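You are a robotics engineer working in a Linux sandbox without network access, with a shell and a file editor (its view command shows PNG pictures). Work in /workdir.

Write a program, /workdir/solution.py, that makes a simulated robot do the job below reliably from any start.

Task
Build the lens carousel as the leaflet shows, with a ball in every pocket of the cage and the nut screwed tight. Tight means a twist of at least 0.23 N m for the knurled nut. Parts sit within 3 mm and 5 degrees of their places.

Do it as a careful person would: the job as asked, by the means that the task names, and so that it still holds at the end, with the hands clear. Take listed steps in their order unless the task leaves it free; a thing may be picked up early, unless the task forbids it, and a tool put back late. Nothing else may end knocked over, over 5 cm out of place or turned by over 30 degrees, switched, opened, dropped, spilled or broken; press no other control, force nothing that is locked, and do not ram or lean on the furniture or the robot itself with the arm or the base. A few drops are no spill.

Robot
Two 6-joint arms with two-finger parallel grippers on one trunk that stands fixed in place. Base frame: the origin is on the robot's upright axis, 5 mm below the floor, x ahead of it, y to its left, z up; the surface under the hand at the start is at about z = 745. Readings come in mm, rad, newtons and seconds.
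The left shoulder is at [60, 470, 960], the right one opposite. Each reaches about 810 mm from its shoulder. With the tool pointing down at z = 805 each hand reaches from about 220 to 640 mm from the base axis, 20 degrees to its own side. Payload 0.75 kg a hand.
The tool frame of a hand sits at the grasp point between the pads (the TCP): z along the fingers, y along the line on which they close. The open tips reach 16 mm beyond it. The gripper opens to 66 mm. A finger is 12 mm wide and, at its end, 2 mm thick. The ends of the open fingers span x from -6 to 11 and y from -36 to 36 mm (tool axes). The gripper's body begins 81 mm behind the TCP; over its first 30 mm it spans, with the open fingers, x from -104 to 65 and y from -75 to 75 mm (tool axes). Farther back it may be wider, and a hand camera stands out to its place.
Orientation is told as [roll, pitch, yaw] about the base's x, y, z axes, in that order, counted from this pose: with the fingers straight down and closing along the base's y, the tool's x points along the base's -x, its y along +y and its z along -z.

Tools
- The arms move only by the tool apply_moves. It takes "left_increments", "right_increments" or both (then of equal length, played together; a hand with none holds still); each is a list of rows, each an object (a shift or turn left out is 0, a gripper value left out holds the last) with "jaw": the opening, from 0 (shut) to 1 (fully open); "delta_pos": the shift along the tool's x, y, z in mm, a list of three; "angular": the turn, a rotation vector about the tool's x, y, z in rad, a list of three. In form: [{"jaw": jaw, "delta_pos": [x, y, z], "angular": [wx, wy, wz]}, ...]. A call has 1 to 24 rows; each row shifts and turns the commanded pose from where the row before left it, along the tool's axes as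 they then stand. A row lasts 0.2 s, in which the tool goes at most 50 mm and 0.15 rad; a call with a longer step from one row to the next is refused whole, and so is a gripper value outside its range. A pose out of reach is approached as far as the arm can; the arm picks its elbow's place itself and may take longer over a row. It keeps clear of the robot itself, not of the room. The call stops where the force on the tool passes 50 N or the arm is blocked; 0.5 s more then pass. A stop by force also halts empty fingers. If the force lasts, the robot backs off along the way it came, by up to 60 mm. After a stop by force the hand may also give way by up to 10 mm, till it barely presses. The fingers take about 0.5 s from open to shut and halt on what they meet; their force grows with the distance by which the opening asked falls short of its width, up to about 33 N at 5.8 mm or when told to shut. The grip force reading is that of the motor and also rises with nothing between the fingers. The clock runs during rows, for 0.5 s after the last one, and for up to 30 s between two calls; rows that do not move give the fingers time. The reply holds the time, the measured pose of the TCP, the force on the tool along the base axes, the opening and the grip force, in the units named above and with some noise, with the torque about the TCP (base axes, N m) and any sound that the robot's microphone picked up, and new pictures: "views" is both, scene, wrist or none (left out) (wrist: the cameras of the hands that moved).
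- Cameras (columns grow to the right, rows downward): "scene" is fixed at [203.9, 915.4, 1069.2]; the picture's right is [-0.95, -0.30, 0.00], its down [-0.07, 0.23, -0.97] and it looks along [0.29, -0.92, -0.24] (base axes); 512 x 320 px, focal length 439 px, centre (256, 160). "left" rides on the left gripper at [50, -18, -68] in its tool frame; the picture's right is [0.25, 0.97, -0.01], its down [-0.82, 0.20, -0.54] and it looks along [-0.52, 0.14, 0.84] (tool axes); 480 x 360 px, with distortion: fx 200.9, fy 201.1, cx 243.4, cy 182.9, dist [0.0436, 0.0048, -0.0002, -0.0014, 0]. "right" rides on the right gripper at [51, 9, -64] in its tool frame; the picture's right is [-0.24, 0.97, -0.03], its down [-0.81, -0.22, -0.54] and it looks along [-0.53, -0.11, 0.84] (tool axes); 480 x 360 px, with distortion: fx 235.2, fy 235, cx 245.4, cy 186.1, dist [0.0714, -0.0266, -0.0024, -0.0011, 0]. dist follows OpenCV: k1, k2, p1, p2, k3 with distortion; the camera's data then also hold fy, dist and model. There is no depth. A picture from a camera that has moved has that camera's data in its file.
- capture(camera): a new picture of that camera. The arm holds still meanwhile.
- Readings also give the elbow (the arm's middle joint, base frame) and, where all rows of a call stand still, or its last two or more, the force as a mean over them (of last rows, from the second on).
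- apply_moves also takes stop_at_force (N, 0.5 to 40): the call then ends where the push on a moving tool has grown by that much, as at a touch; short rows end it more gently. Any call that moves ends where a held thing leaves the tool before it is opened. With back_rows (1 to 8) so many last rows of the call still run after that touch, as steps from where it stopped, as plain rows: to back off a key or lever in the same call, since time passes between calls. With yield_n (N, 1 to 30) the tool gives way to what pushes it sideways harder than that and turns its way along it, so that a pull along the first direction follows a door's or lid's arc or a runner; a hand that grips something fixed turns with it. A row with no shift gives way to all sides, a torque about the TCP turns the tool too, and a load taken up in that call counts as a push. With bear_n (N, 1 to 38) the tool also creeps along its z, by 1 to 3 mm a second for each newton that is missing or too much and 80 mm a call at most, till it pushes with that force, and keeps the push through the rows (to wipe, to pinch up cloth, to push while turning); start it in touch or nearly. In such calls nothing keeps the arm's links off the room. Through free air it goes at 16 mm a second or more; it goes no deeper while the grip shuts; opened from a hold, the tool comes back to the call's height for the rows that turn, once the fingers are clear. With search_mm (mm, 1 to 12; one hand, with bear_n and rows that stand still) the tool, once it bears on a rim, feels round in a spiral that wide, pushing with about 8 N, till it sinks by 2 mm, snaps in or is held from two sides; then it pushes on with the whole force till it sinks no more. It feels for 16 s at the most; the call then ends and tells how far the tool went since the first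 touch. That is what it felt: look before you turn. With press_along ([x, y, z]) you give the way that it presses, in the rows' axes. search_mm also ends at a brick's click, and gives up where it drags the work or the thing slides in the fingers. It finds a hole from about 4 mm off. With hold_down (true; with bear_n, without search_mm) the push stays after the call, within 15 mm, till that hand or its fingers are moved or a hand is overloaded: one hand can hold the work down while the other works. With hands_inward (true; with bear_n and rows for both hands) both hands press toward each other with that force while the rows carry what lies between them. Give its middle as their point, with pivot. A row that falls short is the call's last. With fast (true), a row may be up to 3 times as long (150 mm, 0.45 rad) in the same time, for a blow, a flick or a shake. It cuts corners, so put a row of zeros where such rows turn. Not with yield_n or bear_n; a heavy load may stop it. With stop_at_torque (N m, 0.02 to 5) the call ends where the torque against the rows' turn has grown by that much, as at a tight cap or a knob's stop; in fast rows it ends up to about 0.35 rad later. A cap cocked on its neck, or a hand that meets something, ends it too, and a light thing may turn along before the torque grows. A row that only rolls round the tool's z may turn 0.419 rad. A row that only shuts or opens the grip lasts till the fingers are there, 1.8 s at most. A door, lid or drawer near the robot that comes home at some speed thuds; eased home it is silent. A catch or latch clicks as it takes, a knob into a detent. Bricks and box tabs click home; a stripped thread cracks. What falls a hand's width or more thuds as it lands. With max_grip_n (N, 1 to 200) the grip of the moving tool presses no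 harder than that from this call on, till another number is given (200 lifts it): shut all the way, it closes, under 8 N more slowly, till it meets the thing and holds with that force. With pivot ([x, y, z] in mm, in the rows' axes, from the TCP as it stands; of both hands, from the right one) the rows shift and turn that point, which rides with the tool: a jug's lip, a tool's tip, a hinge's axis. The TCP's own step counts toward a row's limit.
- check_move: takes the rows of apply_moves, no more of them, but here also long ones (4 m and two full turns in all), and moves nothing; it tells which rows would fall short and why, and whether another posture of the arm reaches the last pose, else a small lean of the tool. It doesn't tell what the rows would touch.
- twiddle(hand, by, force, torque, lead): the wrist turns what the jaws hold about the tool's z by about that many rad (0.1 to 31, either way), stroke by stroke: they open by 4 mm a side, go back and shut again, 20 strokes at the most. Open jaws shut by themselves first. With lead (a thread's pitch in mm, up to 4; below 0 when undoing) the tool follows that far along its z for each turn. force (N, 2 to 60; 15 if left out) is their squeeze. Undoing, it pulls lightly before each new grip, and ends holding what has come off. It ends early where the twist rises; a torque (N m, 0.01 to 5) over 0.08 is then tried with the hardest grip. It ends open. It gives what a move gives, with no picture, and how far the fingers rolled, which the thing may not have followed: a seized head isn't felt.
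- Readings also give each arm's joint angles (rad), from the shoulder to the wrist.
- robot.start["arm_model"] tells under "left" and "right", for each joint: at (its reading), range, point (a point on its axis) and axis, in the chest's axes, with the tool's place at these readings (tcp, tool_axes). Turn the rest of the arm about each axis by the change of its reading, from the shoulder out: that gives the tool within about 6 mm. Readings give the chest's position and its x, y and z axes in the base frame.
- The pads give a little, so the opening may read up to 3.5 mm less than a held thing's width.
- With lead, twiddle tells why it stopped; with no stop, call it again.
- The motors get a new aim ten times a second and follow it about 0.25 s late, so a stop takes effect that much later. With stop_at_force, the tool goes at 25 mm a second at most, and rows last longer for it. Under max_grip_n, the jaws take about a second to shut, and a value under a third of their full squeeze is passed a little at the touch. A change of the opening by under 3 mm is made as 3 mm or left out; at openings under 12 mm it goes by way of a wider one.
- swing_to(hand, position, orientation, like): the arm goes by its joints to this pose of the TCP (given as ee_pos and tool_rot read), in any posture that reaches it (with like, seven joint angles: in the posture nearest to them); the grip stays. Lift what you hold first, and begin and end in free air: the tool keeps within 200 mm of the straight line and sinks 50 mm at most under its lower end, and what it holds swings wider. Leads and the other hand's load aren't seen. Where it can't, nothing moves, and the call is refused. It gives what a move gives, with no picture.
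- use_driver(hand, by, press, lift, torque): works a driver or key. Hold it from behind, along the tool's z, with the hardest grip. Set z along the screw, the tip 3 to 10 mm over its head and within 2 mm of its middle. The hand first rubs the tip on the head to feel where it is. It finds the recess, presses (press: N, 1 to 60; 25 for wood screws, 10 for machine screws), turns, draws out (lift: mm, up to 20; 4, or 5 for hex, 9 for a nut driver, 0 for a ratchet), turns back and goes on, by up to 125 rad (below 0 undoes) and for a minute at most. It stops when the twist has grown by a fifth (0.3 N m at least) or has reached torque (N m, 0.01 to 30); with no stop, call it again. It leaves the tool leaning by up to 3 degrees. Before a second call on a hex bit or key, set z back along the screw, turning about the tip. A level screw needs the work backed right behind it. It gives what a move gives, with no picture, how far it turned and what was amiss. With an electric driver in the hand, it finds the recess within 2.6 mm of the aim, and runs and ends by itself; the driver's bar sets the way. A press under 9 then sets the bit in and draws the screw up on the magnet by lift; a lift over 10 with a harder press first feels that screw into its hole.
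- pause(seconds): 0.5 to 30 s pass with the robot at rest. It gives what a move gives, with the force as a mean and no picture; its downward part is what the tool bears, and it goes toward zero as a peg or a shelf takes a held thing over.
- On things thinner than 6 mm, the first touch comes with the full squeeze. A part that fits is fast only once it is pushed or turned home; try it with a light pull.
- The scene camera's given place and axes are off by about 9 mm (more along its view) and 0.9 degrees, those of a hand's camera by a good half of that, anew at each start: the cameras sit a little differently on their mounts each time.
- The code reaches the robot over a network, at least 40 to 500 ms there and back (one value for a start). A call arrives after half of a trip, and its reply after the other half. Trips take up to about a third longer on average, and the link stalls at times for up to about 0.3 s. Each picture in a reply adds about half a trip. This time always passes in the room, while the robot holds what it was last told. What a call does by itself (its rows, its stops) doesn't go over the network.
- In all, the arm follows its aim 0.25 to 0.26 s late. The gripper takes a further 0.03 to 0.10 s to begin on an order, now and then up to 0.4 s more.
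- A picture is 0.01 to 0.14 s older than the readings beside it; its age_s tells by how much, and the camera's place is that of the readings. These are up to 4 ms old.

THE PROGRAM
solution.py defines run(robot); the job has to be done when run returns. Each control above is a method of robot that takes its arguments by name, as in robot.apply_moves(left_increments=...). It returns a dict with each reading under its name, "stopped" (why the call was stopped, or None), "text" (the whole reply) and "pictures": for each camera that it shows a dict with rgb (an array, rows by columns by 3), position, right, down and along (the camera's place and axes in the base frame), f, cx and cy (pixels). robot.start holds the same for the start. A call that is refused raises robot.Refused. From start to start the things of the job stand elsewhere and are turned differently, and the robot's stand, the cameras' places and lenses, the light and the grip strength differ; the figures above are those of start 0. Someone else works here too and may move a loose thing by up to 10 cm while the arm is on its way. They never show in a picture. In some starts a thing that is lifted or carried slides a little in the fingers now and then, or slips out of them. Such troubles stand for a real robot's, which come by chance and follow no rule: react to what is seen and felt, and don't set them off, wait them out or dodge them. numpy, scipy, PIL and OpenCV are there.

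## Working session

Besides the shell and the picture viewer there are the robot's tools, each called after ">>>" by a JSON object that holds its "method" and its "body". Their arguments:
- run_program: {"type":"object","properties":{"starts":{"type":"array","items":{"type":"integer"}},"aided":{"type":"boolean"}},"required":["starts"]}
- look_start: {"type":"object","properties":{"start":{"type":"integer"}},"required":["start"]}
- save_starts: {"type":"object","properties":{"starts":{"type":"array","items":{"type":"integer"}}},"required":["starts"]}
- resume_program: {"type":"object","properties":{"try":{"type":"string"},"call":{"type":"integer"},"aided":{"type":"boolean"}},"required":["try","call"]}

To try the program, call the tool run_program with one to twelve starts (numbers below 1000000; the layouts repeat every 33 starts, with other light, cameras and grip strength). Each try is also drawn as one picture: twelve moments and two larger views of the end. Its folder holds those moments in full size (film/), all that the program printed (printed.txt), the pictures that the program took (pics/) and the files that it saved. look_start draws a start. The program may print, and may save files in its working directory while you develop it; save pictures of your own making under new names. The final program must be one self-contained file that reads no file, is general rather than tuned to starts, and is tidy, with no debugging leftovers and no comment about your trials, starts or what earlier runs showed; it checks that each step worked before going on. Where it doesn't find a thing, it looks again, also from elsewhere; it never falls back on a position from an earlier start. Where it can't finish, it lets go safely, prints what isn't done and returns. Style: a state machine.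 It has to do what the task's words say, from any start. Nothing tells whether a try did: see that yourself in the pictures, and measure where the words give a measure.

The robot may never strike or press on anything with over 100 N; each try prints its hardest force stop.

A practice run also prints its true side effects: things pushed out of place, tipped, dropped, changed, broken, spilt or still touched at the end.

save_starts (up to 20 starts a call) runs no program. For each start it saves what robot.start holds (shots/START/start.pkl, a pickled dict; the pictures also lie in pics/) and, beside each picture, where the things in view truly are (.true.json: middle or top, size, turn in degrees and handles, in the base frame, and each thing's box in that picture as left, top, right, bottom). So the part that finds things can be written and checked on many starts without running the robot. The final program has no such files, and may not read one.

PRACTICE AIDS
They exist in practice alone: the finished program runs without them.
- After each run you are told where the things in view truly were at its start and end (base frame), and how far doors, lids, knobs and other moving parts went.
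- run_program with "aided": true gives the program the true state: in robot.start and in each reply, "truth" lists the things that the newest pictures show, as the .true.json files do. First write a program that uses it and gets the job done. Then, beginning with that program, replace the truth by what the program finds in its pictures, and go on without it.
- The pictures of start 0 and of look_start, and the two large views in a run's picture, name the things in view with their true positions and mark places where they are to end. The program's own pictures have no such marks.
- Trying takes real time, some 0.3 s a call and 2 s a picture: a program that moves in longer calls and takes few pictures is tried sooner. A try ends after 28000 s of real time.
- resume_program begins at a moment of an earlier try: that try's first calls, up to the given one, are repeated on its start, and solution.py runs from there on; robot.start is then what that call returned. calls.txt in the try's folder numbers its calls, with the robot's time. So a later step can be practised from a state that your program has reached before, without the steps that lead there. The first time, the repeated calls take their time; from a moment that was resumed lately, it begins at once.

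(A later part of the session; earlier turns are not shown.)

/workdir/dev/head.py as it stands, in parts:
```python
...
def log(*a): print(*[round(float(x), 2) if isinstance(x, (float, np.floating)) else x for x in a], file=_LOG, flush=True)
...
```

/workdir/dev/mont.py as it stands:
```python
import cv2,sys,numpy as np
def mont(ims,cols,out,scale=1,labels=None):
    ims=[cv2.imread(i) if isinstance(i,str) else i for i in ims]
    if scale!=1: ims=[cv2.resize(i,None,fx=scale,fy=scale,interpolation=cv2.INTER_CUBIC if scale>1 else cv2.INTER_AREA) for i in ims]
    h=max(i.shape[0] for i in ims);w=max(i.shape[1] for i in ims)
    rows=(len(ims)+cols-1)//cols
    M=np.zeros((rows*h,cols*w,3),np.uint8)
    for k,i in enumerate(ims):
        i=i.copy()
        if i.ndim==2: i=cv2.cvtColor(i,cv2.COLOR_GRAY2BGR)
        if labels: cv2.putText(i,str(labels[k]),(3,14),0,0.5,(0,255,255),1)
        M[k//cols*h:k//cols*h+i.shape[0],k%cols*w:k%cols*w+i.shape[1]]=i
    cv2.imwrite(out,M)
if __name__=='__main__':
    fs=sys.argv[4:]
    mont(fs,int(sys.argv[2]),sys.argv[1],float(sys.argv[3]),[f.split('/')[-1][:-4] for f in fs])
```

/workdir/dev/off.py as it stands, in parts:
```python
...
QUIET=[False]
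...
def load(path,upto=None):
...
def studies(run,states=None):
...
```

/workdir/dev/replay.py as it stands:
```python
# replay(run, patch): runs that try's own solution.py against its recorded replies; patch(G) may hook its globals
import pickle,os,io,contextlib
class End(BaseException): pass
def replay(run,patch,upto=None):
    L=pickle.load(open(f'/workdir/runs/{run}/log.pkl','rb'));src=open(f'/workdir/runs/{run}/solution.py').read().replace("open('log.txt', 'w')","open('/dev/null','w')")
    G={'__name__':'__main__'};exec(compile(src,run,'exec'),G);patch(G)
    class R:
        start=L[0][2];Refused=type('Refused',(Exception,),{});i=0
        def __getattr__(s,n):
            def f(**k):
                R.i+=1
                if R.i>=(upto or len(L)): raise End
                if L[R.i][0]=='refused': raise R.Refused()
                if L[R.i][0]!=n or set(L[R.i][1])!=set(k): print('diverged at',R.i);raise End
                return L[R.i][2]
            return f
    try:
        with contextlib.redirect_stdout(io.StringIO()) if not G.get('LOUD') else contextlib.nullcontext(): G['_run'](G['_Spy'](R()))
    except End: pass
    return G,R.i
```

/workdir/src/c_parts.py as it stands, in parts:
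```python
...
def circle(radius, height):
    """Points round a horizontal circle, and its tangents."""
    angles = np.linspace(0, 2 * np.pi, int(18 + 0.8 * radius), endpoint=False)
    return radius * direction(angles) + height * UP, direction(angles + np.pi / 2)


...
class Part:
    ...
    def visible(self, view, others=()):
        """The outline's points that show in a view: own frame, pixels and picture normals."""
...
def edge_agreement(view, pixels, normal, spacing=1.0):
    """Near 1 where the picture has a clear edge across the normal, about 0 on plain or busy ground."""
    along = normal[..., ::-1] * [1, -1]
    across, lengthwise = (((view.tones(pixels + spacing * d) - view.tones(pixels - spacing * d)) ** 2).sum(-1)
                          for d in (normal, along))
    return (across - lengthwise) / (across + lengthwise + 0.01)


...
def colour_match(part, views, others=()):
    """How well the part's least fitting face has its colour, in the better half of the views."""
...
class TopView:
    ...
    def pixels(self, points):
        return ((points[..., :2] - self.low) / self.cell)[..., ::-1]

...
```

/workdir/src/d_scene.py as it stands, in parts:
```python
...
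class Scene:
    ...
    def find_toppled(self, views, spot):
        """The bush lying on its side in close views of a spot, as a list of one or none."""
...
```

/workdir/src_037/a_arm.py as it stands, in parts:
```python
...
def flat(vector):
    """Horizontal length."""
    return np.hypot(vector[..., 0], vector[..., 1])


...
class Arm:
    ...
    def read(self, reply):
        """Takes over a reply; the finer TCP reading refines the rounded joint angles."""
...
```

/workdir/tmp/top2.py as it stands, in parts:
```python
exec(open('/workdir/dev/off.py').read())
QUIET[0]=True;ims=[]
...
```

>>> {"method": "run_program", "body": {"starts": [34,36,39,42,45,49,53,58], "aided": true}}

```text
start 34: the program ran to its end; ended at 357 s after 203 calls; force stops 0; side effects: none; picture: runs/038_start34/film.png
truly, at the start (base frame, mm): spindle base middle [432.0, 71.0, 788.0], turned -33.0 degrees; grooved race middle [464.0, -134.0, 765.0], turned -96.0 degrees; bronze bush middle [280.0, -207.0, 776.0], turned -78.0 degrees; ball cage middle [318.0, -122.0, 760.0], turned -76.0 degrees; steel ball middle [333.0, 395.0, 762.0], turned -166.0 degrees; steel ball middle [481.0, 252.0, 762.0], turned 3.0 degrees; steel ball middle [568.0, 295.0, 762.0], turned 49.0 degrees; steel ball middle [359.0, 330.0, 762.0], turned 54.0 degrees; steel ball middle [323.0, 296.0, 762.0], turned 21.0 degrees; steel ball middle [374.0, 249.0, 762.0], turned -4.0 degrees; steel ball middle [546.0, 262.0, 762.0], turned 95.0 degrees; steel ball middle [537.0, 224.0, 762.0], turned -75.0 degrees; steel ball middle [449.0, 251.0, 762.0], turned -176.0 degrees; thrust disc middle [449.0, -287.0, 759.0], turned -113.0 degrees; acacia platter middle [463.0, 365.0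, 767.0], turned -147.0 degrees; brass washer middle [329.0, -312.0, 762.0], turned -96.0 degrees
truly, at the end (base frame, mm): spindle base middle [432.0, 71.0, 788.0], turned -33.0 degrees; grooved race middle [464.0, -134.0, 765.0], turned -96.0 degrees; bronze bush middle [404.0, -418.0, 767.0], turned -153.0 degrees; ball cage middle [318.0, -122.0, 760.0], turned -76.0 degrees; steel ball middle [333.0, 395.0, 762.0], turned -166.0 degrees; steel ball middle [481.0, 252.0, 762.0], turned 3.0 degrees; steel ball middle [568.0, 295.0, 762.0], turned 49.0 degrees; steel ball middle [359.0, 330.0, 762.0], turned 54.0 degrees; steel ball middle [323.0, 296.0, 762.0], turned 21.0 degrees; steel ball middle [374.0, 249.0, 762.0], turned -4.0 degrees; steel ball middle [546.0, 262.0, 762.0], turned 95.0 degrees; steel ball middle [537.0, 224.0, 762.0], turned -75.0 degrees; steel ball middle [449.0, 251.0, 762.0], turned -176.0 degrees; thrust disc middle [449.0, -287.0, 759.0], turned -113.0 degrees; acacia platter middle [463.0, 365.0, 767.0], turned -147.0 degrees; brass washer middle [329.0, -312.0, 762.0], turned -96.0 degrees
Not done: the bush is not in place; the race is not in place; the cage is not in place; the ball is not in place; the disc is not in place; the platter is not in place; the washer is not in place; the nut is not in place; the nut is not tight

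start 36: the program ran to its end; ended at 627 s after 336 calls; force stops 0; side effects: none; picture: runs/038_start36/film.png
truly, at the start (base frame, mm): spindle base middle [491.0, -1.0, 792.0], turned -42.0 degrees; grooved race middle [503.0, -212.0, 769.0], turned 112.0 degrees; bronze bush middle [288.0, -279.0, 781.0], turned 93.0 degrees; ball cage middle [553.0, -420.0, 765.0], turned -12.0 degrees; steel ball middle [352.0, 418.0, 766.0], turned 60.0 degrees; steel ball middle [386.0, 341.0, 766.0], turned -50.0 degrees; steel ball middle [367.0, 288.0, 766.0], turned 128.0 degrees; steel ball middle [320.0, 172.0, 766.0], turned 137.0 degrees; steel ball middle [365.0, 260.0, 766.0], turned -177.0 degrees; steel ball middle [382.0, 179.0, 766.0], turned 4.0 degrees; steel ball middle [345.0, 221.0, 766.0], turned -139.0 degrees; steel ball middle [523.0, 137.0, 766.0], turned 158.0 degrees; steel ball middle [624.0, 217.0, 757.0], turned -67.0 degrees; thrust disc middle [363.0, -194.0, 764.0], turned 7.0 degrees; acacia platter middle [491.0, 286.0, 771.0], turned -90.0 degrees; brass washer middle [377.0, -380.0, 767.0], turned -75.0 degrees
truly, at the end (base frame, mm): spindle base middle [491.0, -1.0, 792.0], turned -42.0 degrees; grooved race middle [496.0, -224.0, 769.0], turned 116.0 degrees; bronze bush middle [371.0, -72.0, 756.0], turned -92.0 degrees; ball cage middle [558.0, -429.0, 765.0], turned -8.0 degrees; steel ball middle [352.0, 418.0, 766.0], turned 60.0 degrees; steel ball middle [386.0, 341.0, 766.0], turned -50.0 degrees; steel ball middle [367.0, 288.0, 766.0], turned 128.0 degrees; steel ball middle [320.0, 172.0, 766.0], turned 137.0 degrees; steel ball middle [365.0, 260.0, 766.0], turned -177.0 degrees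; steel ball middle [382.0, 179.0, 766.0], turned 4.0 degrees; steel ball middle [345.0, 221.0, 766.0], turned -139.0 degrees; steel ball middle [523.0, 137.0, 766.0], turned 158.0 degrees; steel ball middle [624.0, 217.0, 757.0], turned -67.0 degrees; thrust disc middle [355.0, -215.0, 764.0], turned 10.0 degrees; acacia platter middle [491.0, 286.0, 771.0], turned -90.0 degrees; brass washer middle [379.0, -400.0, 767.0], turned -72.0 degrees
Not done: the bush is not in place; the race is not in place; the cage is not in place; the ball is not in place; the disc is not in place; the platter is not in place; the washer is not in place; the nut is not in place; the nut is not tight
The last trouble was: stopped in row 3 (right hand): the held thing left the tool; the commanded pose is now the measured one

start 39: the program ran to its end; ended at 354 s after 205 calls; force stops 0; side effects: none; picture: runs/038_start39/film.png
truly, at the start (base frame, mm): spindle base middle [450.0, 158.0, 774.0], turned -90.0 degrees; grooved race middle [494.0, -42.0, 753.0], turned -95.0 degrees; bronze bush middle [309.0, -179.0, 764.0], turned 125.0 degrees; ball cage middle [539.0, -235.0, 749.0], turned -18.0 degrees; steel ball middle [317.0, 513.0, 750.0], turned 149.0 degrees; steel ball middle [347.0, 363.0, 750.0], turned -108.0 degrees; steel ball middle [311.0, 409.0, 750.0], turned 111.0 degrees; steel ball middle [329.0, 383.0, 750.0], turned -2.0 degrees; steel ball middle [338.0, 326.0, 750.0], turned -92.0 degrees; steel ball middle [370.0, 300.0, 750.0], turned -105.0 degrees; steel ball middle [494.0, 345.0, 750.0], turned -21.0 degrees; steel ball middle [453.0, 345.0, 750.0], turned -23.0 degrees; steel ball middle [580.0, 411.0, 742.0],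 turned 21.0 degrees; thrust disc middle [362.0, -35.0, 748.0], turned 62.0 degrees; acacia platter middle [443.0, 461.0, 755.0], turned -49.0 degrees; brass washer middle [385.0, -204.0, 751.0], turned -72.0 degrees
truly, at the end (base frame, mm): spindle base middle [450.0, 158.0, 774.0], turned -90.0 degrees; grooved race middle [494.0, -42.0, 753.0], turned -95.0 degrees; bronze bush middle [403.0, -290.0, 755.0], turned -146.0 degrees; ball cage middle [539.0, -235.0, 749.0], turned -18.0 degrees; steel ball middle [317.0, 513.0, 750.0], turned 149.0 degrees; steel ball middle [347.0, 363.0, 750.0], turned -108.0 degrees; steel ball middle [311.0, 409.0, 750.0], turned 111.0 degrees; steel ball middle [329.0, 383.0, 750.0], turned -2.0 degrees; steel ball middle [338.0, 326.0, 750.0], turned -92.0 degrees; steel ball middle [370.0, 300.0, 750.0], turned -105.0 degrees; steel ball middle [494.0, 345.0, 750.0], turned -21.0 degrees; steel ball middle [453.0, 345.0, 750.0], turned -23.0 degrees; steel ball middle [580.0, 411.0, 742.0], turned 21.0 degrees; thrust disc middle [362.0, -35.0, 748.0], turned 62.0 degrees; acacia platter middle [443.0, 461.0, 755.0], turned -49.0 degrees; brass washer middle [385.0, -204.0, 751.0], turned -72.0 degrees
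Not done: the bush is not in place; the race is not in place; the cage is not in place; the ball is not in place; the disc is not in place; the platter is not in place; the washer is not in place; the nut is not in place; the nut is not tight

start 42: the program ran to its end; ended at 625 s after 327 calls; force stops 0; side effects: none; picture: runs/038_start42/film.png
truly, at the start (base frame, mm): spindle base middle [515.0, 72.0, 790.0], turned -80.0 degrees; grooved race middle [559.0, -153.0, 768.0], turned 85.0 degrees; bronze bush middle [353.0, -200.0, 779.0], turned 69.0 degrees; ball cage middle [427.0, -116.0, 763.0], turned -112.0 degrees; steel ball middle [334.0, 421.0, 765.0], turned -90.0 degrees; steel ball middle [357.0, 405.0, 765.0], turned 68.0 degrees; steel ball middle [345.0, 324.0, 765.0], turned -68.0 degrees; steel ball middle [341.0, 258.0, 771.0], turned -27.0 degrees; steel ball middle [598.0, 248.0, 765.0], turned 133.0 degrees; steel ball middle [563.0, 255.0, 765.0], turned -23.0 degrees; steel ball middle [475.0, 210.0, 765.0], turned 107.0 degrees; steel ball middle [624.0, 318.0, 755.0], turned 157.0 degrees; steel ball middle [593.0, 376.0, 765.0], turned -22.0 degrees; thrust disc middle [570.0, -344.0, 762.0], turned 6.0 degrees; acacia platter middle [480.0, 359.0, 770.0], turned -40.0 degrees; brass washer middle [407.0, -301.0, 765.0], turned -120.0 degrees
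truly, at the end (base frame, mm): spindle base middle [515.0, 72.0, 790.0], turned -80.0 degrees; grooved race middle [559.0, -153.0, 768.0], turned 85.0 degrees; bronze bush middle [454.0, -424.0, 770.0], turned 106.0 degrees; ball cage middle [427.0, -116.0, 763.0], turned -112.0 degrees; steel ball middle [334.0, 421.0, 765.0], turned -90.0 degrees; steel ball middle [357.0, 405.0, 765.0], turned 68.0 degrees; steel ball middle [345.0, 324.0, 765.0], turned -68.0 degrees; steel ball middle [341.0, 258.0, 771.0], turned -27.0 degrees; steel ball middle [598.0, 248.0, 765.0], turned 133.0 degrees; steel ball middle [563.0, 255.0, 765.0], turned -23.0 degrees; steel ball middle [475.0, 210.0, 765.0], turned 107.0 degrees; steel ball middle [624.0, 318.0, 755.0], turned 157.0 degrees; steel ball middle [593.0, 376.0, 765.0], turned -22.0 degrees; thrust disc middle [570.0, -344.0, 762.0], turned 6.0 degrees; acacia platter middle [480.0, 359.0, 770.0], turned -40.0 degrees; brass washer middle [407.0, -301.0, 765.0], turned -120.0 degrees
Not done: the bush is not in place; the race is not in place; the cage is not in place; the ball is not in place; the disc is not in place; the platter is not in place; the washer is not in place; the nut is not in place; the nut is not tight

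start 45: the program ran to its end; ended at 469 s after 293 calls; force stops 0; side effects: none; picture: runs/038_start45/film.png
truly, at the start (base frame, mm): spindle base middle [485.0, 40.0, 788.0], turned -163.0 degrees; grooved race middle [557.0, -165.0, 766.0], turned -60.0 degrees; bronze bush middle [445.0, -284.0, 777.0], turned -130.0 degrees; ball cage middle [684.0, -296.0, 758.0], turned 45.0 degrees; steel ball middle [256.0, 390.0, 767.0], turned -77.0 degrees; steel ball middle [537.0, 227.0, 763.0], turned 29.0 degrees; steel ball middle [276.0, 299.0, 767.0], turned -77.0 degrees; steel ball middle [385.0, 193.0, 763.0], turned -3.0 degrees; steel ball middle [266.0, 344.0, 767.0], turned -178.0 degrees; steel ball middle [521.0, 337.0, 763.0], turned 42.0 degrees; steel ball middle [527.0, 278.0, 763.0], turned 122.0 degrees; steel ball middle [431.0, 202.0, 763.0], turned -174.0 degrees; steel ball middle [500.0, 195.0, 763.0], turned 20.0 degrees; thrust disc middle [426.0, -191.0, 760.0], turned -165.0 degrees; acacia platter middle [409.0, 335.0, 767.0], turned 64.0 degrees; brass washer middle [490.0, -359.0, 763.0], turned -95.0 degrees
truly, at the end (base frame, mm): spindle base middle [485.0, 40.0, 788.0], turned -163.0 degrees; grooved race middle [557.0, -165.0, 766.0], turned -60.0 degrees; bronze bush middle [397.0, -58.0, 767.0], turned 173.0 degrees; ball cage middle [684.0, -296.0, 758.0], turned 45.0 degrees; steel ball middle [256.0, 390.0, 767.0], turned -77.0 degrees; steel ball middle [537.0, 227.0, 763.0], turned 29.0 degrees; steel ball middle [276.0, 299.0, 767.0], turned -77.0 degrees; steel ball middle [385.0, 193.0, 763.0], turned -3.0 degrees; steel ball middle [266.0, 344.0, 767.0], turned -178.0 degrees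; steel ball middle [521.0, 337.0, 763.0], turned 42.0 degrees; steel ball middle [527.0, 278.0, 763.0], turned 122.0 degrees; steel ball middle [431.0, 202.0, 763.0], turned -174.0 degrees; steel ball middle [500.0, 195.0, 763.0], turned 20.0 degrees; thrust disc middle [426.0, -191.0, 760.0], turned -165.0 degrees; acacia platter middle [409.0, 335.0, 767.0], turned 64.0 degrees; brass washer middle [490.0, -359.0, 763.0], turned -95.0 degrees
Not done: the bush is not in place; the race is not in place; the cage is not in place; the ball is not in place; the disc is not in place; the platter is not in place; the washer is not in place; the nut is not in place; the nut is not tight
The last trouble was: stopped in row 2 (right hand): the held thing left the tool; the commanded pose is now the measured one

start 49: the program ran to its end; ended at 687 s after 351 calls; force stops 0; side effects: none; picture: runs/038_start49/film.png
truly, at the start (base frame, mm): spindle base middle [522.0, 19.0, 782.0], turned -83.0 degrees; grooved race middle [527.0, -189.0, 761.0], turned -84.0 degrees; bronze bush middle [368.0, -320.0, 771.0], turned 112.0 degrees; ball cage middle [585.0, -336.0, 756.0], turned -100.0 degrees; steel ball middle [347.0, 391.0, 758.0], turned 91.0 degrees; steel ball middle [358.0, 338.0, 758.0], turned 155.0 degrees; steel ball middle [363.0, 278.0, 758.0], turned -55.0 degrees; steel ball middle [347.0, 244.0, 762.0], turned -86.0 degrees; steel ball middle [355.0, 185.0, 758.0], turned -111.0 degrees; steel ball middle [395.0, 165.0, 762.0], turned -86.0 degrees; steel ball middle [552.0, 194.0, 758.0], turned -84.0 degrees; steel ball middle [587.0, 226.0, 758.0], turned 66.0 degrees; steel ball middle [342.0, 133.0, 749.0],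 turned -85.0 degrees; thrust disc middle [390.0, -186.0, 756.0], turned -149.0 degrees; acacia platter middle [476.0, 304.0, 763.0], turned -40.0 degrees; knurled nut middle [309.0, -348.0, 751.0], turned 65.0 degrees
truly, at the end (base frame, mm): spindle base middle [522.0, 19.0, 782.0], turned -83.0 degrees; grooved race middle [526.0, -189.0, 761.0], turned -84.0 degrees; bronze bush middle [404.0, 73.0, 749.0], turned -154.0 degrees; ball cage middle [585.0, -336.0, 756.0], turned -100.0 degrees; steel ball middle [347.0, 391.0, 758.0], turned 91.0 degrees; steel ball middle [358.0, 338.0, 758.0], turned 155.0 degrees; steel ball middle [363.0, 278.0, 758.0], turned -55.0 degrees; steel ball middle [347.0, 244.0, 762.0], turned -86.0 degrees; steel ball middle [355.0, 185.0, 758.0], turned -111.0 degrees; steel ball middle [395.0, 165.0, 762.0], turned -86.0 degrees; steel ball middle [552.0, 194.0, 758.0], turned -84.0 degrees; steel ball middle [587.0, 226.0, 758.0], turned 66.0 degrees; steel ball middle [342.0, 133.0, 749.0], turned -85.0 degrees; thrust disc middle [390.0, -186.0, 756.0], turned -149.0 degrees; acacia platter middle [476.0, 304.0, 763.0], turned -40.0 degrees; brass washer middle [416.0, -357.0, 758.0], turned 75.0 degrees
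Not done: the bush is not in place; the race is not in place; the cage is not in place; the ball is not in place; the disc is not in place; the platter is not in place; the washer is not in place; the nut is not in place; the nut is not tight
The last trouble was: stopped in row 4 (right hand): the held thing left the tool; the commanded pose is now the measured one

start 53: the program ran to its end; ended at 401 s after 217 calls; force stops 0; side effects: none; picture: runs/038_start53/film.png
truly, at the start (base frame, mm): spindle base middle [501.0, 70.0, 778.0], turned -96.0 degrees; grooved race middle [551.0, -127.0, 756.0], turned -79.0 degrees; bronze bush middle [485.0, -206.0, 767.0], turned 19.0 degrees; ball cage middle [658.0, -268.0, 750.0], turned 42.0 degrees; steel ball middle [294.0, 268.0, 753.0], turned 102.0 degrees; steel ball middle [286.0, 236.0, 759.0], turned -9.0 degrees; steel ball middle [335.0, 157.0, 753.0], turned -158.0 degrees; steel ball middle [241.0, 377.0, 759.0], turned 88.0 degrees; steel ball middle [271.0, 201.0, 753.0], turned -44.0 degrees; steel ball middle [441.0, 233.0, 753.0], turned -119.0 degrees; steel ball middle [532.0, 222.0, 753.0], turned 104.0 degrees; steel ball middle [399.0, 188.0, 758.0], turned 165.0 degrees; steel ball middle [439.0, 190.0, 753.0], turned -164.0 degrees; thrust disc middle [415.0, -155.0, 751.0], turned 145.0 degrees; acacia platter middle [395.0, 330.0, 758.0], turned 129.0 degrees; brass washer middle [478.0, -322.0, 754.0], turned 84.0 degrees
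truly, at the end (base frame, mm): spindle base middle [501.0, 70.0, 778.0], turned -96.0 degrees; grooved race middle [551.0, -127.0, 756.0], turned -79.0 degrees; bronze bush middle [429.0, -421.0, 758.0], turned -172.0 degrees; ball cage middle [658.0, -268.0, 750.0], turned 42.0 degrees; steel ball middle [294.0, 268.0, 753.0], turned 102.0 degrees; steel ball middle [286.0, 236.0, 759.0], turned -9.0 degrees; steel ball middle [335.0, 157.0, 753.0], turned -158.0 degrees; steel ball middle [241.0, 377.0, 759.0], turned 88.0 degrees; steel ball middle [271.0, 201.0, 753.0], turned -44.0 degrees; steel ball middle [441.0, 233.0, 753.0], turned -119.0 degrees; steel ball middle [532.0, 222.0, 753.0], turned 104.0 degrees; steel ball middle [399.0, 188.0, 758.0], turned 165.0 degrees; steel ball middle [439.0, 190.0, 753.0], turned -164.0 degrees; thrust disc middle [415.0, -155.0, 751.0], turned 145.0 degrees; acacia platter middle [395.0, 330.0, 758.0], turned 129.0 degrees; brass washer middle [478.0, -322.0, 754.0], turned 84.0 degrees
Not done: the bush is not in place; the race is not in place; the cage is not in place; the ball is not in place; the disc is not in place; the platter is not in place; the washer is not in place; the nut is not in place; the nut is not tight

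start 58: the program ran to its end; ended at 421 s after 272 calls; force stops 0; side effects: none; picture: runs/038_start58/film.png
truly, at the start (base frame, mm): spindle base middle [524.0, 30.0, 784.0], turned -62.0 degrees; grooved race middle [613.0, -174.0, 762.0], turned -92.0 degrees; bronze bush middle [536.0, -265.0, 773.0], turned 152.0 degrees; ball cage middle [637.0, -316.0, 757.0], turned 76.0 degrees; steel ball middle [358.0, 372.0, 759.0], turned 40.0 degrees; steel ball middle [395.0, 216.0, 759.0], turned -20.0 degrees; steel ball middle [333.0, 163.0, 759.0], turned 177.0 degrees; steel ball middle [531.0, 257.0, 759.0], turned -58.0 degrees; steel ball middle [481.0, 204.0, 759.0], turned 20.0 degrees; steel ball middle [431.0, 163.0, 765.0], turned 57.0 degrees; steel ball middle [404.0, 273.0, 759.0], turned -100.0 degrees; steel ball middle [560.0, 262.0, 759.0], turned 99.0 degrees; steel ball middle [372.0, 326.0, 759.0], turned 79.0 degrees; thrust disc middle [473.0, -201.0, 757.0], turned 26.0 degrees; acacia platter middle [536.0, 373.0, 764.0], turned -79.0 degrees; brass washer middle [535.0, -372.0, 759.0], turned 112.0 degrees
truly, at the end (base frame, mm): spindle base middle [524.0, 30.0, 784.0], turned -62.0 degrees; grooved race middle [613.0, -174.0, 762.0], turned -92.0 degrees; bronze bush middle [302.0, 503.0, 749.0], turned -92.0 degrees; ball cage middle [637.0, -316.0, 757.0], turned 76.0 degrees; steel ball middle [358.0, 372.0, 759.0], turned 40.0 degrees; steel ball middle [395.0, 216.0, 759.0], turned -20.0 degrees; steel ball middle [333.0, 163.0, 759.0], turned 177.0 degrees; steel ball middle [531.0, 257.0, 759.0], turned -58.0 degrees; steel ball middle [431.0, 163.0, 765.0], turned 57.0 degrees; steel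 ball middle [404.0, 273.0, 759.0], turned -100.0 degrees; steel ball middle [372.0, 326.0, 759.0], turned 79.0 degrees; thrust disc middle [473.0, -201.0, 757.0], turned 26.0 degrees; acacia platter middle [536.0, 373.0, 764.0], turned -79.0 degrees; brass washer middle [535.0, -372.0, 759.0], turned 112.0 degrees; knurled nut middle [457.0, -296.0, 759.0], turned -46.0 degrees; platter board middle [432.0, 286.0, 750.0], turned -86.0 degrees
Not done: the bush is not in place; the race is not in place; the cage is not in place; the ball is not in place; the disc is not in place; the platter is not in place; the washer is not in place; the nut is not in place; the nut is not tight
The last trouble was: the left hand cannot get there
```

```bash
cd /workdir && cat > dev/tb.sh <<'E'
for s in "${@:2}"; do echo "#### $s"; grep -E "^ *(close|stand|plan|grip|!!|== take)" runs/$1_start$s/log.txt | awk '/== take/{n=$3" "$NF;next} /plan/{p=$0;next} /close/{print n, $0;next} /grip/{print "      ",p,$0;next}{print}' | sed -E 's/ +/ /g; s/d \[[^]]*\]//; s/toppled bush/TOP/' | cut -c1-135; done
E
bash dev/tb.sh 038 34 36 39 42 45 49 53 58
```

```text
#### 34
right 48 close bush [ 275.2 -209.4 751.8]  0.0 0.83 lead 0.78 [(280, -207, 753, 0, -78)]
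 plan 0.43 [148.1 40. 100. ] grip bush -1.99 e [-1.4 0.9 -1.1]
right 68 close TOP [ 271.5 -212.2 761.7]  87.53 0.55 lead 0.59 []
 plan 0.23 [108.4 -48. 100. ] grip TOP -1.99 e [-0.2 -0.3 -0.5]
 stan 1.04 [154.6 100. 100. ] 1.0
right 92 close bush [ 401.5 -418.4 741.3]  0.0 0.62 lead 0.0 [(406, -415, 743, 0, -69)]
 plan 0.42 [ 75. 40. 100.] grip bush -1.99 e [-1.6 0.6 -1.7]
right 116 close TOP [ 385.3 -411.8 747.1]  89.84 0.6 lead 0.58 []
 plan 0.4 [-162.3 -48. 100. ] grip TOP -1.99 e [ 2.5 0.3 -1. ]
 stan 1.04 [154.6 100. 100. ] 1.0
right 140 close bush [ 400.2 -422.1 741.2]  0.0 0.7 lead 0.0 [(404, -419, 743, 0, -160)]
 plan 0.43 [114. 40. 100.] grip bush -1.19 e [-0.4 1.7 0.5]
right 162 close TOP [ 395.1 -416.5 748.2]  89.77 0.6 lead 0.61 []
 plan 0.23 [ 55.8 -48. 100. ] grip TOP -1.99 e [ 1.3 1.1 -1.1]
 stan 1.04 [154.6 100. 100. ] 1.0
right 185 close bush [ 400.4 -421.5 741.1]  0.0 0.64 lead 0.0 [(404, -418, 743, 0, -159)]
 plan 0.41 [-65.9 40. 100. ] grip bush -1.99 e [ 0.9 0.4 -0.7]
#### 36
right 43 close bush [ 277.8 -282.4 757.1]  0.0 0.81 lead 0.82 [(288, -279, 758, 0, 93)]
 plan 0.42 [151. 32. 100.] grip bush -1.1 e [-0.8 -0.6 0.2]
right 63 close TOP [ 245.7 -277.6 757.1]  88.05 0.52 lead 0.57 []
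 plan 0.24 [ 0.2 -48. 100. ] grip TOP -1.7 e [-0.3 -0. -0.7]
 stan 1.02 [ -2.9 100. 100. ] 1.0
!! TROUBLE right hand out of reach, approached as far as the arm can 
right 96 close TOP [ 243.9 -278.7 752.6]  88.76 0.5 lead 0.66 []
 plan 0.24 [ 0.4 -48. 100. ] grip TOP -1.7 e [ 0.3 -0.6 3.4]
 stan 1.02 [ -2.9 100. 100. ] 1.0
!! TROUBLE right hand out of reach, approached as far as the arm can 
right 132 close TOP [ 243.4 -277.5 755. ]  88.52 0.41 lead 0.68 []
 plan 0.24 [ 0.9 -48. 100. ] grip TOP -2.1 e [ 1. 0.6 -0.3]
 stan 1.02 [ -2.9 100. 100. ] 1.0
!! TROUBLE right hand out of reach, approached as far as the arm can 
right 165 close TOP [ 242.9 -278. 756.2]  87.38 0.5 lead 0.68 []
 plan 0.24 [ 0.9 -48. 100. ] grip TOP -2.1 e [ 0.1 -1. -1.9]
 stan 1.02 [ -2.9 100. 100. ] 1.0
!! TROUBLE right hand out of reach, approached as far as the arm can 
right 227 close TOP [ 242.6 -278. 759.1]  90.33 0.41 lead 0.52 []
 plan 0.24 [ 1. -48. 100.] grip TOP -1.7 e [ 0.7 0.6 -1.1]
 stan 1.02 [ -2.9 100. 100. ] 1.0
right 250 close bush [345.8 -62.5 748.1]  0.0 0.77 lead 0.0 [(352, -59, 748, 0, 109)]
 plan 0.3 [ 75.9 32. 100. ] grip bush -1.7 e [ 0.6 0.5 -0.7]
right 277 close TOP [344.9 -76. 755.6]  90.65 0.72 lead 0.65 []
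 plan 0.25 [ -5.6 -48. 100. ] grip TOP -1.7 e [-0.2 -1.1 -0.5]
 stan 1.02 [ -2.9 100. 100. ] 1.0
!! TROUBLE right hand out of reach, approached as far as the arm can 
right 306 close TOP [344.8 -72.9 752.1]  89.98 0.7 lead 0.71 []
 plan 0.25 [ -5.2 -48. 100. ] grip TOP -1.7 e [1.3 0.8 0.4]
!! TROUBLE stopped in row 3 (right hand): the held thing left the tool; the commanded pose is now the measured one 
#### 39
left 43 close bush [ 313.8 -187.1 739.8]  0.0 0.55 lead 0.69 [(309, -179, 743, 0, 125)]
 plan 1.1 [-140.2 64. 100. ] grip bush -1.89 e [-0.7 1.8 0.7]
right 71 close TOP [ 295.3 -179.4 749.1]  89.43 0.73 lead 0.69 []
 plan 0.23 [ 89. -48. 100.] grip TOP -1.89 e [0.8 1.2 0.5]
 stan 1.03 [166.4 100. 100. ] 1.0
right 94 close bush [ 401.1 -301.3 733.4]  0.0 0.68 lead 0.0 [(400, -293, 734, 0, 28)]
 plan 1.42 [125.9 80. 100. ] grip bush -0.99 e [1.2 0.7 0.2]
right 116 close TOP [ 396.1 -302. 740.6]  88.84 0.59 lead 0.61 []
 plan 0.26 [-73.6 -48. 100. ] grip TOP -1.99 e [ 2.4 0.2 -0.4]
 stan 1.03 [166.4 100. 100. ] 1.0
right 140 close bush [ 400.7 -299.7 733.5]  0.0 0.69 lead 0.0 [(400, -291, 734, 0, 164)]
 plan 1.45 [146.4 80. 100. ] grip bush -1.39 e [ 2.1 -0.3 -0.2]
right 162 close TOP [ 397.3 -304.7 739.8]  89.79 0.6 lead 0.59 []
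 plan 0.23 [ 85.6 -48. 100. ] grip TOP -1.89 e [1.7 1.2 0.4]
 stan 1.03 [166.4 100. 100. ] 1.0
right 186 close bush [ 401.2 -302. 732.9]  0.0 0.65 lead 0.0 [(400, -293, 734, 0, -149)]
 plan 1.5 [-54.2 80. 100. ] grip bush -1.89 e [ 0.7 1.7 -0.5]
#### 42
right 48 close bush [ 356.3 -196.3 756.8]  0.0 0.82 lead 0.81 [(353, -200, 756, 0, 69)]
 plan 1.23 [114.6 72. 100. ] grip bush -0.8 e [-1.1 -0.6 -3. ]
right 71 close TOP [ 356.5 -194. 764.2]  89.61 0.74 lead 0.76 []
 plan 0.25 [174.9 -48. 100. ] grip TOP -1.7 e [-0.3 0.6 0.1]
 stan 1.03 [143.1 100. 100. ] 1.0
right 95 close bush [ 401.8 -389.8 746. ]  0.0 0.69 lead 0.0 [(397, -392, 747, 0, 58)]
 plan 1.15 [ 83. 72. 100.] grip bush -1.3 e [-2. -0.3 -1.8]
right 229 close TOP [ 397.9 -381.3 753.3]  91.67 0.64 lead 0.64 []
 plan 0.47 [-234.4 -48. 100. ] grip TOP -1.9 e [-2.9 2.7 -1.5]
 stan 1.02 [-87.6 100. 100. ] 1.0
right 255 close bush [ 456.5 -418.6 745.9]  0.0 0.66 lead 0.0 [(451, -421, 747, 0, 151)]
 plan 1.16 [ 72.9 72. 100. ] grip bush -1.9 e [-0.7 0.6 -0.2]
right 281 close TOP [ 460. -422.8 752.9]  90.38 0.68 lead 0.72 []
 plan 0.23 [-28.3 -48. 100. ] grip TOP -1.5 e [ 1.3 0.6 -1.2]
 stan 1.02 [-87.6 100. 100. ] 1.0
right 305 close bush [ 459.3 -420.2 746.4]  0.0 0.7 lead 0.0 [(455, -423, 747, 0, 107)]
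 plan 1.18 [112.4 72. 100. ] grip bush -0.8 e [ 0.6 -0.1 0.3]
#### 45
right 48 close bush [ 445.8 -287.5 754.2]  0.0 0.78 lead 0.7 [(445, -284, 755, 0, -130)]
 plan 0.56 [104.2 48. 100. ] grip bush -1.3 e [-0.3 -1.2 -0.6]
right 69 close TOP [ 451. -293.6 757.3]  90.79 0.72 lead 0.66 []
 plan 0.28 [202.4 -48. 100. ] grip TOP -2.0 e [-0.7 0.2 1.8]
 stan 1.01 [ 27.8 100. 100. ] 1.0
left 103 close bush [396.7 -58.2 744.5]  0.0 0.77 lead 0.0 [(393, -55, 746, 0, 129)]
 plan 0.23 [-80.4 24. 100. ] grip bush -0.9 e [0.8 0.4 0.2]
right 132 close TOP [409. -55.2 745.5]  90.69 0.68 lead 0.62 []
 plan 0.28 [247.1 -48. 100. ] grip TOP -1.7 e [-0.5 -0.2 3.8]
 stan 1.01 [ 27.8 100. 100. ] 1.0
left 166 close bush [395.3 -61.8 744.9]  0.0 0.72 lead 0.0 [(392, -59, 746, 0, 39)]
 plan 0.33 [-40.8 24. 100. ] grip bush -1.7 e [ 0.5 1.5 -1.8]
right 197 close TOP [397.5 -60.5 751.3]  90.24 0.6 lead 0.6 []
 plan 0.64 [ 48.1 80. 100. ] grip TOP -2.0 e [ 0.9 -0.8 -1.1]
 stan 0.44 [-32.2 -64. 100. ] -0.64
!! TROUBLE stopped in row 2 (right hand): the held thing left the tool; the commanded pose is now the measured one 
right 236 close TOP [408.2 -63.4 751.6]  91.52 0.68 lead 0.62 []
 plan 0.47 [346.3 -48. 100. ] grip TOP -2.0 e [ 0.4 -1.2 0.1]
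 stan 1.01 [ 27.8 100. 100. ] 1.0
left 270 close bush [399.5 -59.8 744. ]  0.0 0.72 lead 0.0 [(397, -56, 746, 0, 174)]
 plan 0.32 [-160.1 24. 100. ] grip bush -0.9 e [ 1.3 0.2 -1.3]
#### 49
right 48 close bush [ 373.5 -316.6 755.8]  0.0 0.76 lead 0.72 [(368, -320, 750, 0, 112)]
 plan 0.73 [ 5.5 56. 100. ] grip bush -1.84 e [2.9 1.1 0.4]
!! TROUBLE stopped in row 4 (right hand): the held thing left the tool; the commanded pose is now the measured one 
right 79 close bush [ 373.5 -316.6 755.8]  0.0 0.76 lead 0.78 [(368, -321, 750, 0, 118)]
 plan 0.79 [125.5 56. 100. ] grip bush -1.14 e [-0.6 -1.2 -2.1]
right 100 close TOP [ 372.6 -312.6 762.4]  89.97 0.76 lead 0.65 []
 plan 0.26 [-73.4 -48. 100. ] grip TOP -1.84 e [ 0.6 -0.5 -0.9]
 stan 1.0 [127.8 100. 100. ] 1.0
left 130 close bush [400.6 -62.7 742.7]  0.0 0.67 lead 0.0 [(395, -64, 741, 0, -129)]
 plan 0.4 [-100.2 40. 100. ] grip bush -1.84 e [ 0.9 -0.1 -0.6]
left 165 close TOP [394. -67.1 751.2]  90.87 0.55 lead 0.66 []
 plan 0.45 [138.6 -48. 100. ] grip TOP -1.84 e [-0.2 -0.2 0.2]
 stan 1.01 [-24.1 100. 100. ] 1.0
left 188 close bush [400.3 90.2 743.5]  0.0 0.68 lead 0.0 [(397, 88, 741, 0, 145)]
 plan 0.47 [-24. 40. 100.] grip bush -1.84 e [ 0.9 0.1 -0.3]
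right 247 close TOP [ 541.7 -122. 753.8]  90.13 0.23 lead 0.49 []
#### 53
right 48 close bush [ 490.2 -204.7 741.2]  0.0 0.82 lead 0.77 [(485, -206, 745, 0, 19)]
 plan 0.95 [ 15.3 64. 100. ] grip bush -1.35 e [ 0.4 -0.1 -0.4]
right 69 close TOP [ 476.4 -208.4 748.7]  89.68 0.79 lead 0.78 []
 plan 0.65 [136.1 -48. 100. ] grip TOP -1.75 e [ 0.1 -0.3 -0.9]
 stan 1.03 [133.5 100. 100. ] 1.0
right 93 close bush [ 431.8 -418.3 733. ]  0.0 0.67 lead 0.0 [(427, -419, 736, 0, -36)]
 plan 0.94 [-26.1 64. 100. ] grip bush -1.75 e [ 0.9 -0.4 -0.6]
right 122 close TOP [ 436.3 -416.6 736.4]  91.17 0.67 lead 0.62 []
 plan 0.28 [174.1 -48. 100. ] grip TOP -1.75 e [ 0. -0.2 0.7]
 stan 1.03 [133.5 100. 100. ] 1.0
right 145 close bush [ 430.6 -422.3 733. ]  0.0 0.7 lead 0.0 [(426, -424, 736, 0, -81)]
 plan 0.95 [112.8 64. 100. ] grip bush -1.35 e [ 1.1 -0.2 0.8]
right 171 close TOP [ 423. -405. 740.1]  90.3 0.7 lead 0.74 []
 plan 0.23 [ 17.7 -48. 100. ] grip TOP -1.75 e [1. 0.4 0.4]
 stan 1.03 [133.5 100. 100. ] 1.0
right 194 close bush [ 431. -419.8 732.7]  0.0 0.72 lead 0.0 [(426, -421, 736, 0, -172)]
 plan 0.97 [-66.5 64. 100. ] grip bush -0.95 e [ 0.2 0.2 -0.1]
#### 58
right 48 close bush [ 540.5 -265.7 751.6]  0.0 0.8 lead 0.74 [(536, -265, 751, 0, 152)]
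 plan 0.72 [100.2 56. 100. ] grip bush -0.91 e [-1.4 -0.6 -2. ]
right 72 close TOP [ 542.2 -269.5 758.1]  89.82 0.78 lead 0.75 []
 plan 3.01 [119.4 0. 100. ] grip TOP -1.81 e [-0.7 1.1 -1.2]
 stan 0.26 [ 7.4 0. 100. ] None
right 96 close TOP [377.4 -94.8 748.5]  88.27 0.72 lead 0.64 []
 plan 0.24 [ 6.9 -48. 100. ] grip TOP -1.81 e [ 0.2 1.5 -1.4]
 stan 1.01 [ 24.1 100. 100. ] 1.0
left 131 close bush [399.7 -94.1 740.4]  0.0 0.73 lead 0.0 [(394, -91, 741, 0, 127)]
 plan 0.33 [-102.9 32. 100. ] grip bush -0.91 e [-0.7 -1.1 -0.3]
right 161 close TOP [406.5 -90.7 749.9]  91.02 0.66 lead 0.59 []
 plan 0.45 [323.1 -48. 100. ] grip TOP -1.81 e [-0.8 2.3 0.3]
 stan 1.01 [ 24.1 100. 100. ] 1.0
left 193 close bush [400.2 -93.9 736.7]  0.0 0.63 lead 0.0 [(393, -90, 741, 0, -53)]
 plan 0.53 [-42.8 40. 100. ] grip bush -1.51 e [-0.7 -0.5 -0.2]
right 219 close TOP [409.4 -78.9 750.3]  89.2 0.66 lead 0.61 []
 plan 0.26 [204.2 -48. 100. ] grip TOP -2.11 e [1.4 0.9 0.9]
 stan 1.01 [ 24.1 100. 100. ] 1.0
left 250 close bush [400.8 -93.4 740.4]  0.0 0.73 lead 0.0 [(396, -90, 741, 0, -98)]
 plan 0.54 [-162.7 40. 100. ] grip bush -0.91 e [-0.7 0.2 -1.5]
!! TROUBLE the left hand cannot get there 
```

```bash
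cd /workdir && grep -n -A12 -m1 "stand" runs/038_start36/log.txt | cut -c1-260; echo; grep "toppled?" runs/038_start42/log.txt | sed -n '2,4p;19,24p' | cut -c1-150; echo;  grep "toppled?" runs/038_start49/log.txt | sed -n '3,6p' | cut -c1-150; echo; tail -22 runs/038_start58/log.txt | cut -c1-170
```

```text
82:== stand_up right bush 166.1 79
83-  stand [340.  -60.  750.3] 1.02 [ -2.9 100.  100. ] 1.0
84-   mv r [ 264.6 -281.   816.2] e [ 1.7  0.7 -0.2] trim [0.3 0.7 0.3] F [0.1, -0.3, -2.4] 15.0
85-   mv r [343.7 -60.5 816.2] e [ 1.2 -1.3 -3.9] trim [-0.9  0.2  0.5] F [-0.8, -3.4, 1.0] 15.0
86-   mv r [343.7 -60.5 799.7] e [ 1.3 -0.8  0.1] trim [-1.7  1.1  3.2] F [-0.3, -2.7, 0.8] 15.0
87-   mv r [343.7 -60.5 783.7] e [ 1.5 -0.2  0.1] trim [-2.6  1.6  3.2] F [-0.9, -2.1, 0.9] 15.0
88-   extra {'right hand out of reach, approached as far as the arm can': "row 3 (row 3: the arm would meet the robot's body; short by 5.0 mm and 0.0 rad)"}
89-!! TROUBLE right hand out of reach, approached as far as the arm can 
90-== recover right bush 175.4 84
91-   mv r [343.4 -60.4 837.7] e [-0.9 -2.3 -0.4] trim [-3.2  1.7  3.1] F [0.8, 3.5, -3.3] 15.0
92-   mv r [ 265.3 -277.9  837.7] e [-0.8  3.6  5.3] trim [-2.6  3.3  3.4] F [2.9, 2.0, -0.9] 15.0
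93-   mv r [ 265.3 -277.9  785.2] e [-1.2  1.4  1.9] trim [-2.   0.8 -0.3] F [0.1, 0.7, 0.1] 15.0
94-   mv r [ 265.3 -277.9  765.2] e [-0.7 -0.1  0.2] trim [-1.2 -0.2 -1.6] F [-0.5, 0.3, 0.9] 15.0

  toppled? [(0.45, [380, -397, 756], -141), (0.33, [381, -397, 753], -113), (0.3, [490, -337, 769], -100)] [(377, -400, 755, 90, 136)]
  toppled? [(0.39, [377, -395, 753], -115), (0.25, [330, -302, 753], -15), (0.25, [329, -305, 755], -23)] [(377, -400, 755, 90, 136)]
  toppled? [(0.14, [489, -347, 756], -15), (0.09, [512, -342, 770], -122), (0.07, [508, -362, 758], -67)] [(377, -400, 755, 90, 136)]
  toppled? [(0.72, [481, -430, 752], -21), (0.7, [481, -430, 752], -20), (0.61, [480, -432, 752], -26)] [(476, -433, 755, 90, 69)]

  toppled? [(0.26, [402, 75, 753], 136), (0.23, [393, 164, 751], 24), (0.22, [400, 74, 756], -36)] [(404, 73, 749, 90, -154)]
  toppled? [(0.2, [349, 153, 765], 8), (0.2, [339, 187, 754], 94), (0.19, [340, 181, 754], 95)] [(404, 73, 749, 90, -154)]
  toppled? [(0.19, [516, 167, 752], 159), (0.18, [491, 162, 753], 5), (0.12, [487, 159, 751], -7)] [(404, 73, 749, 90, -154)]
  toppled? [(0.27, [433, -133, 757], -46), (0.23, [435, -133, 760], -56), (0.18, [483, -133, 755], 68)] [(404, 73, 749, 90, -154)]

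   mv l [354.9 -58.6 810.3] e [-3.  -1.2 -3.9] trim [ 2.1 -0.9  8.2] F [4.8, -8.7, -2.0] 65.4
   mv l [355.8 -60.3 789.7] e [ 4.1 -0.5  6.8] trim [ 4.2 -0.  10.9] F [-1.0, 1.3, 0.4] 65.4
  close bush [400.8 -93.4 740.4] d [ 0.8 -3.4 -1.7] 0.0 0.73 lead 0.0 [(396, -90, 741, 0, -98)]
  plan 0.54 [-162.7   40.   100. ]
   mv l [359.8 -59.6 810.3] e [-0.6  1.6 -4.6] trim [1.3 0.3 6.1] F [0.1, -1.5, -2.4] 32.4
   mv l [400.6 -96.2 810.3] e [4.2 2.4 1.3] trim [ 1.7 -0.8  9.4] F [1.3, -1.0, 1.3] 32.4
   mv l [400.6 -96.2 803.7] e [ 0.2 -1.5  2.6] trim [-1.2 -2.5  8.5] F [-3.8, 3.1, 0.5] 32.4
   mv l [400.6 -96.2 791.7] e [-2.3 -0.6 -2.3] trim [-1.3 -1.5  6.6] F [-0.7, 1.0, 2.1] 32.4
   mv l [400.6 -96.2 791.7] e [-1.2  0.9 -2.7] trim [-0.5 -1.3  7.5] F [1.5, -3.9, -2.1] 32.4
   mv l [400.6 -96.2 791.7] e [-0.7 -0.3 -1. ] trim [-0.1 -1.6  8.4] F [1.1, -0.1, -1.7] 32.4
   mv l [400.6 -96.2 764.9] e [-1.2  0.3  2.4] trim [ 0.2 -1.5  8.8] F [0.5, -0.8, 1.4] 32.4
   mv l [400.6 -96.2 762.9] e [-1.1  0.3  4.1] trim [ 0.6 -1.6  8.8] F [-1.5, 2.7, 1.2] 32.4
   mv l [400.6 -96.2 760.9] e [-0.3  0.4  2.4] trim [ 1.1 -1.7  8.8] F [-4.9, 6.2, 0.8] 32.4
  grip bush -0.91 e [-0.7  0.2 -1.5]
   mv l [400.6 -96.2 794.9] e [-1.6  1.2 -4.4] trim [ 1.2 -1.9  8.8] F [0.2, -0.5, -2.3] 15.3
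  load bush [-0.4  0.2  0.6] at [10.8  0.2 20.8] tilt 0.97 score 0.7 [398.8 -92.8 767.1] [(394, -89, 768, 1, -98)]
== thread_on left bush 414.1 270
!! TROUBLE the left hand cannot get there 
   mv l [396.8 -92.  833.6] e [ 2.9 -2.3  1. ] trim [ 2.3 -2.8 11.9] F [3.2, -4.8, -2.2] 15.3
   mv l [280.  500.  972.3] e [-4.4 -5.7  7.3] trim [ 0.3 -1.1 11.2] F [2.1, -0.1, -0.2] 15.3
   extra {'heard': 'thud'}
real 403.44 cpu 57.88
```

```bash
cd /workdir && export OMP_NUM_THREADS=1; (python dev/dump.py 038_start34 038_start36 038_start39 038_start42 &  python dev/dump.py 038_start45 038_start49 038_start53 038_start58; wait) 2>&1 | tail -8; python - <<'E'
import pickle
L=pickle.load(open('/workdir/runs/038_start49/log.pkl','rb'))
for n,k,o in L[::-1]:
    t=[t for t in o.get('truth') or [] if 'bush' in t['name']]
    if t: print(t);break
E
```

```text
038_start34 203 13
038_start45 293 22
038_start36 336 26
038_start39 205 12
038_start49 351 39
038_start53 217 13
038_start42 327 31
038_start58 272 17
[{'name': 'bronze bush', 'centre': [404.0, 73.0, 749.0], 'size': [16.0, 16.0, 42.0], 'yaw': -154.0, 'tilt': 90, 'foot_top_z': [738.0, 759.0]}]
```

```bash
cd /workdir && cat > tmp/top3.py <<'E'
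exec(open('/workdir/dev/off.py').read())
QUIET[0]=True;ims=[]
for run in sys.argv[2:]:
  last=None
  for n,s in enumerate(studies('038_start'+run,['search'])):
    T=[t for v in s.views for t in v.truth if 'bush' in t['name']]
    if not T or T[-1]['tilt']<45: continue
    c=np.array(T[-1]['centre'])
    if flat(c-s.point)>70: continue
    s.scene.leeway=5.;plausible=lambda p:True
    b=s.scene.find_toppled(s.views,s.point)
    if not b: print(run,n,'none');continue
    b=b[0];print(run,n,(b.middle-c).round(),round(b.score,2),round(colour_match(b,s.views),2),end=' | ')
    if b.score>0.5: continue
    for v in s.views:
        P,px,nm=b.visible(v);a=edge_agreement(v,px,nm) if len(px) else [];r=40;k=3.5;q=np.clip(v.pixels(c).astype(int),r,[480-r,360-r])
        im=cv2.resize(v.rgb[q[1]-r:q[1]+r,q[0]-r:q[0]+r,::-1],None,fx=k,fy=k,interpolation=cv2.INTER_CUBIC)
        for p,x in zip(px,a): cv2.circle(im,tuple(((p-q+r+.5)*k).astype(int).tolist()),1,(0,255,0) if x>.5 else (255,0,0),-1)
        ims.append(im)
ims=(ims+[np.zeros((280,280,3),np.uint8)]*8)[:8]
cv2.imwrite(f'tmp/{sys.argv[1]}.png',np.vstack([np.hstack(ims[:4]),np.hstack(ims[4:])]))
E
export OMP_NUM_THREADS=1; (python tmp/top3.py m2 42 49 58 & python tmp/top3.py m3 34 36 39 45 53; wait)
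```

```text
42 0 [4. 3. 0.] 0.76 1.0 | 42 1 [3. 3. 1.] 0.45 0.77 | 42 17 [ 5.  2. -2.] 0.64 0.74 | 42 18 [ 5.  2. -3.] 0.72 0.86 | 49 1 [6. 4. 4.] 0.65 1.0 | 49 2 [4. 4. 5.] 0.66 0.7 | 49 3 [-2.  2.  4.] 0.26 0.63 | 58 0 [ 4. -1. -1.] 0.75 1.0 | 58 1 [4. 1. 2.] 0.59 0.74 | 58 2 [5. 0. 1.] 0.61 0.71 | 34 0 [-4. -3. -2.] 0.59 1.0 | 34 1 [-4. -3. -3.] 0.58 0.59 | 34 2 [-4. -2. -3.] 0.61 0.62 | 36 0 [-11.  -1.  -7.] 0.57 0.88 | 36 7 [-6. -4. -1.] 0.65 0.72 | 36 8 [-6. -3. -1.] 0.66 0.72 | 39 0 [ 3. -7.  1.] 0.69 0.95 | 39 1 [-0. -8.  1.] 0.61 0.67 | 39 2 [ 1. -9. -1.] 0.59 0.59 | 45 0 [ 1. -3. -1.] 0.66 1.0 | 45 1 [ 3. -3. -2.] 0.62 0.71 | 45 2 [ 3. -4. -3.] 0.6 0.69 | 45 3 [ 3. -4. -3.] 0.62 0.7 | 53 0 [ 6.  1. -5.] 0.78 1.0 | 53 1 [ 6.  0. -4.] 0.62 0.73 | 53 2 [ 4.  0. -3.] 0.74 0.88 | 
```

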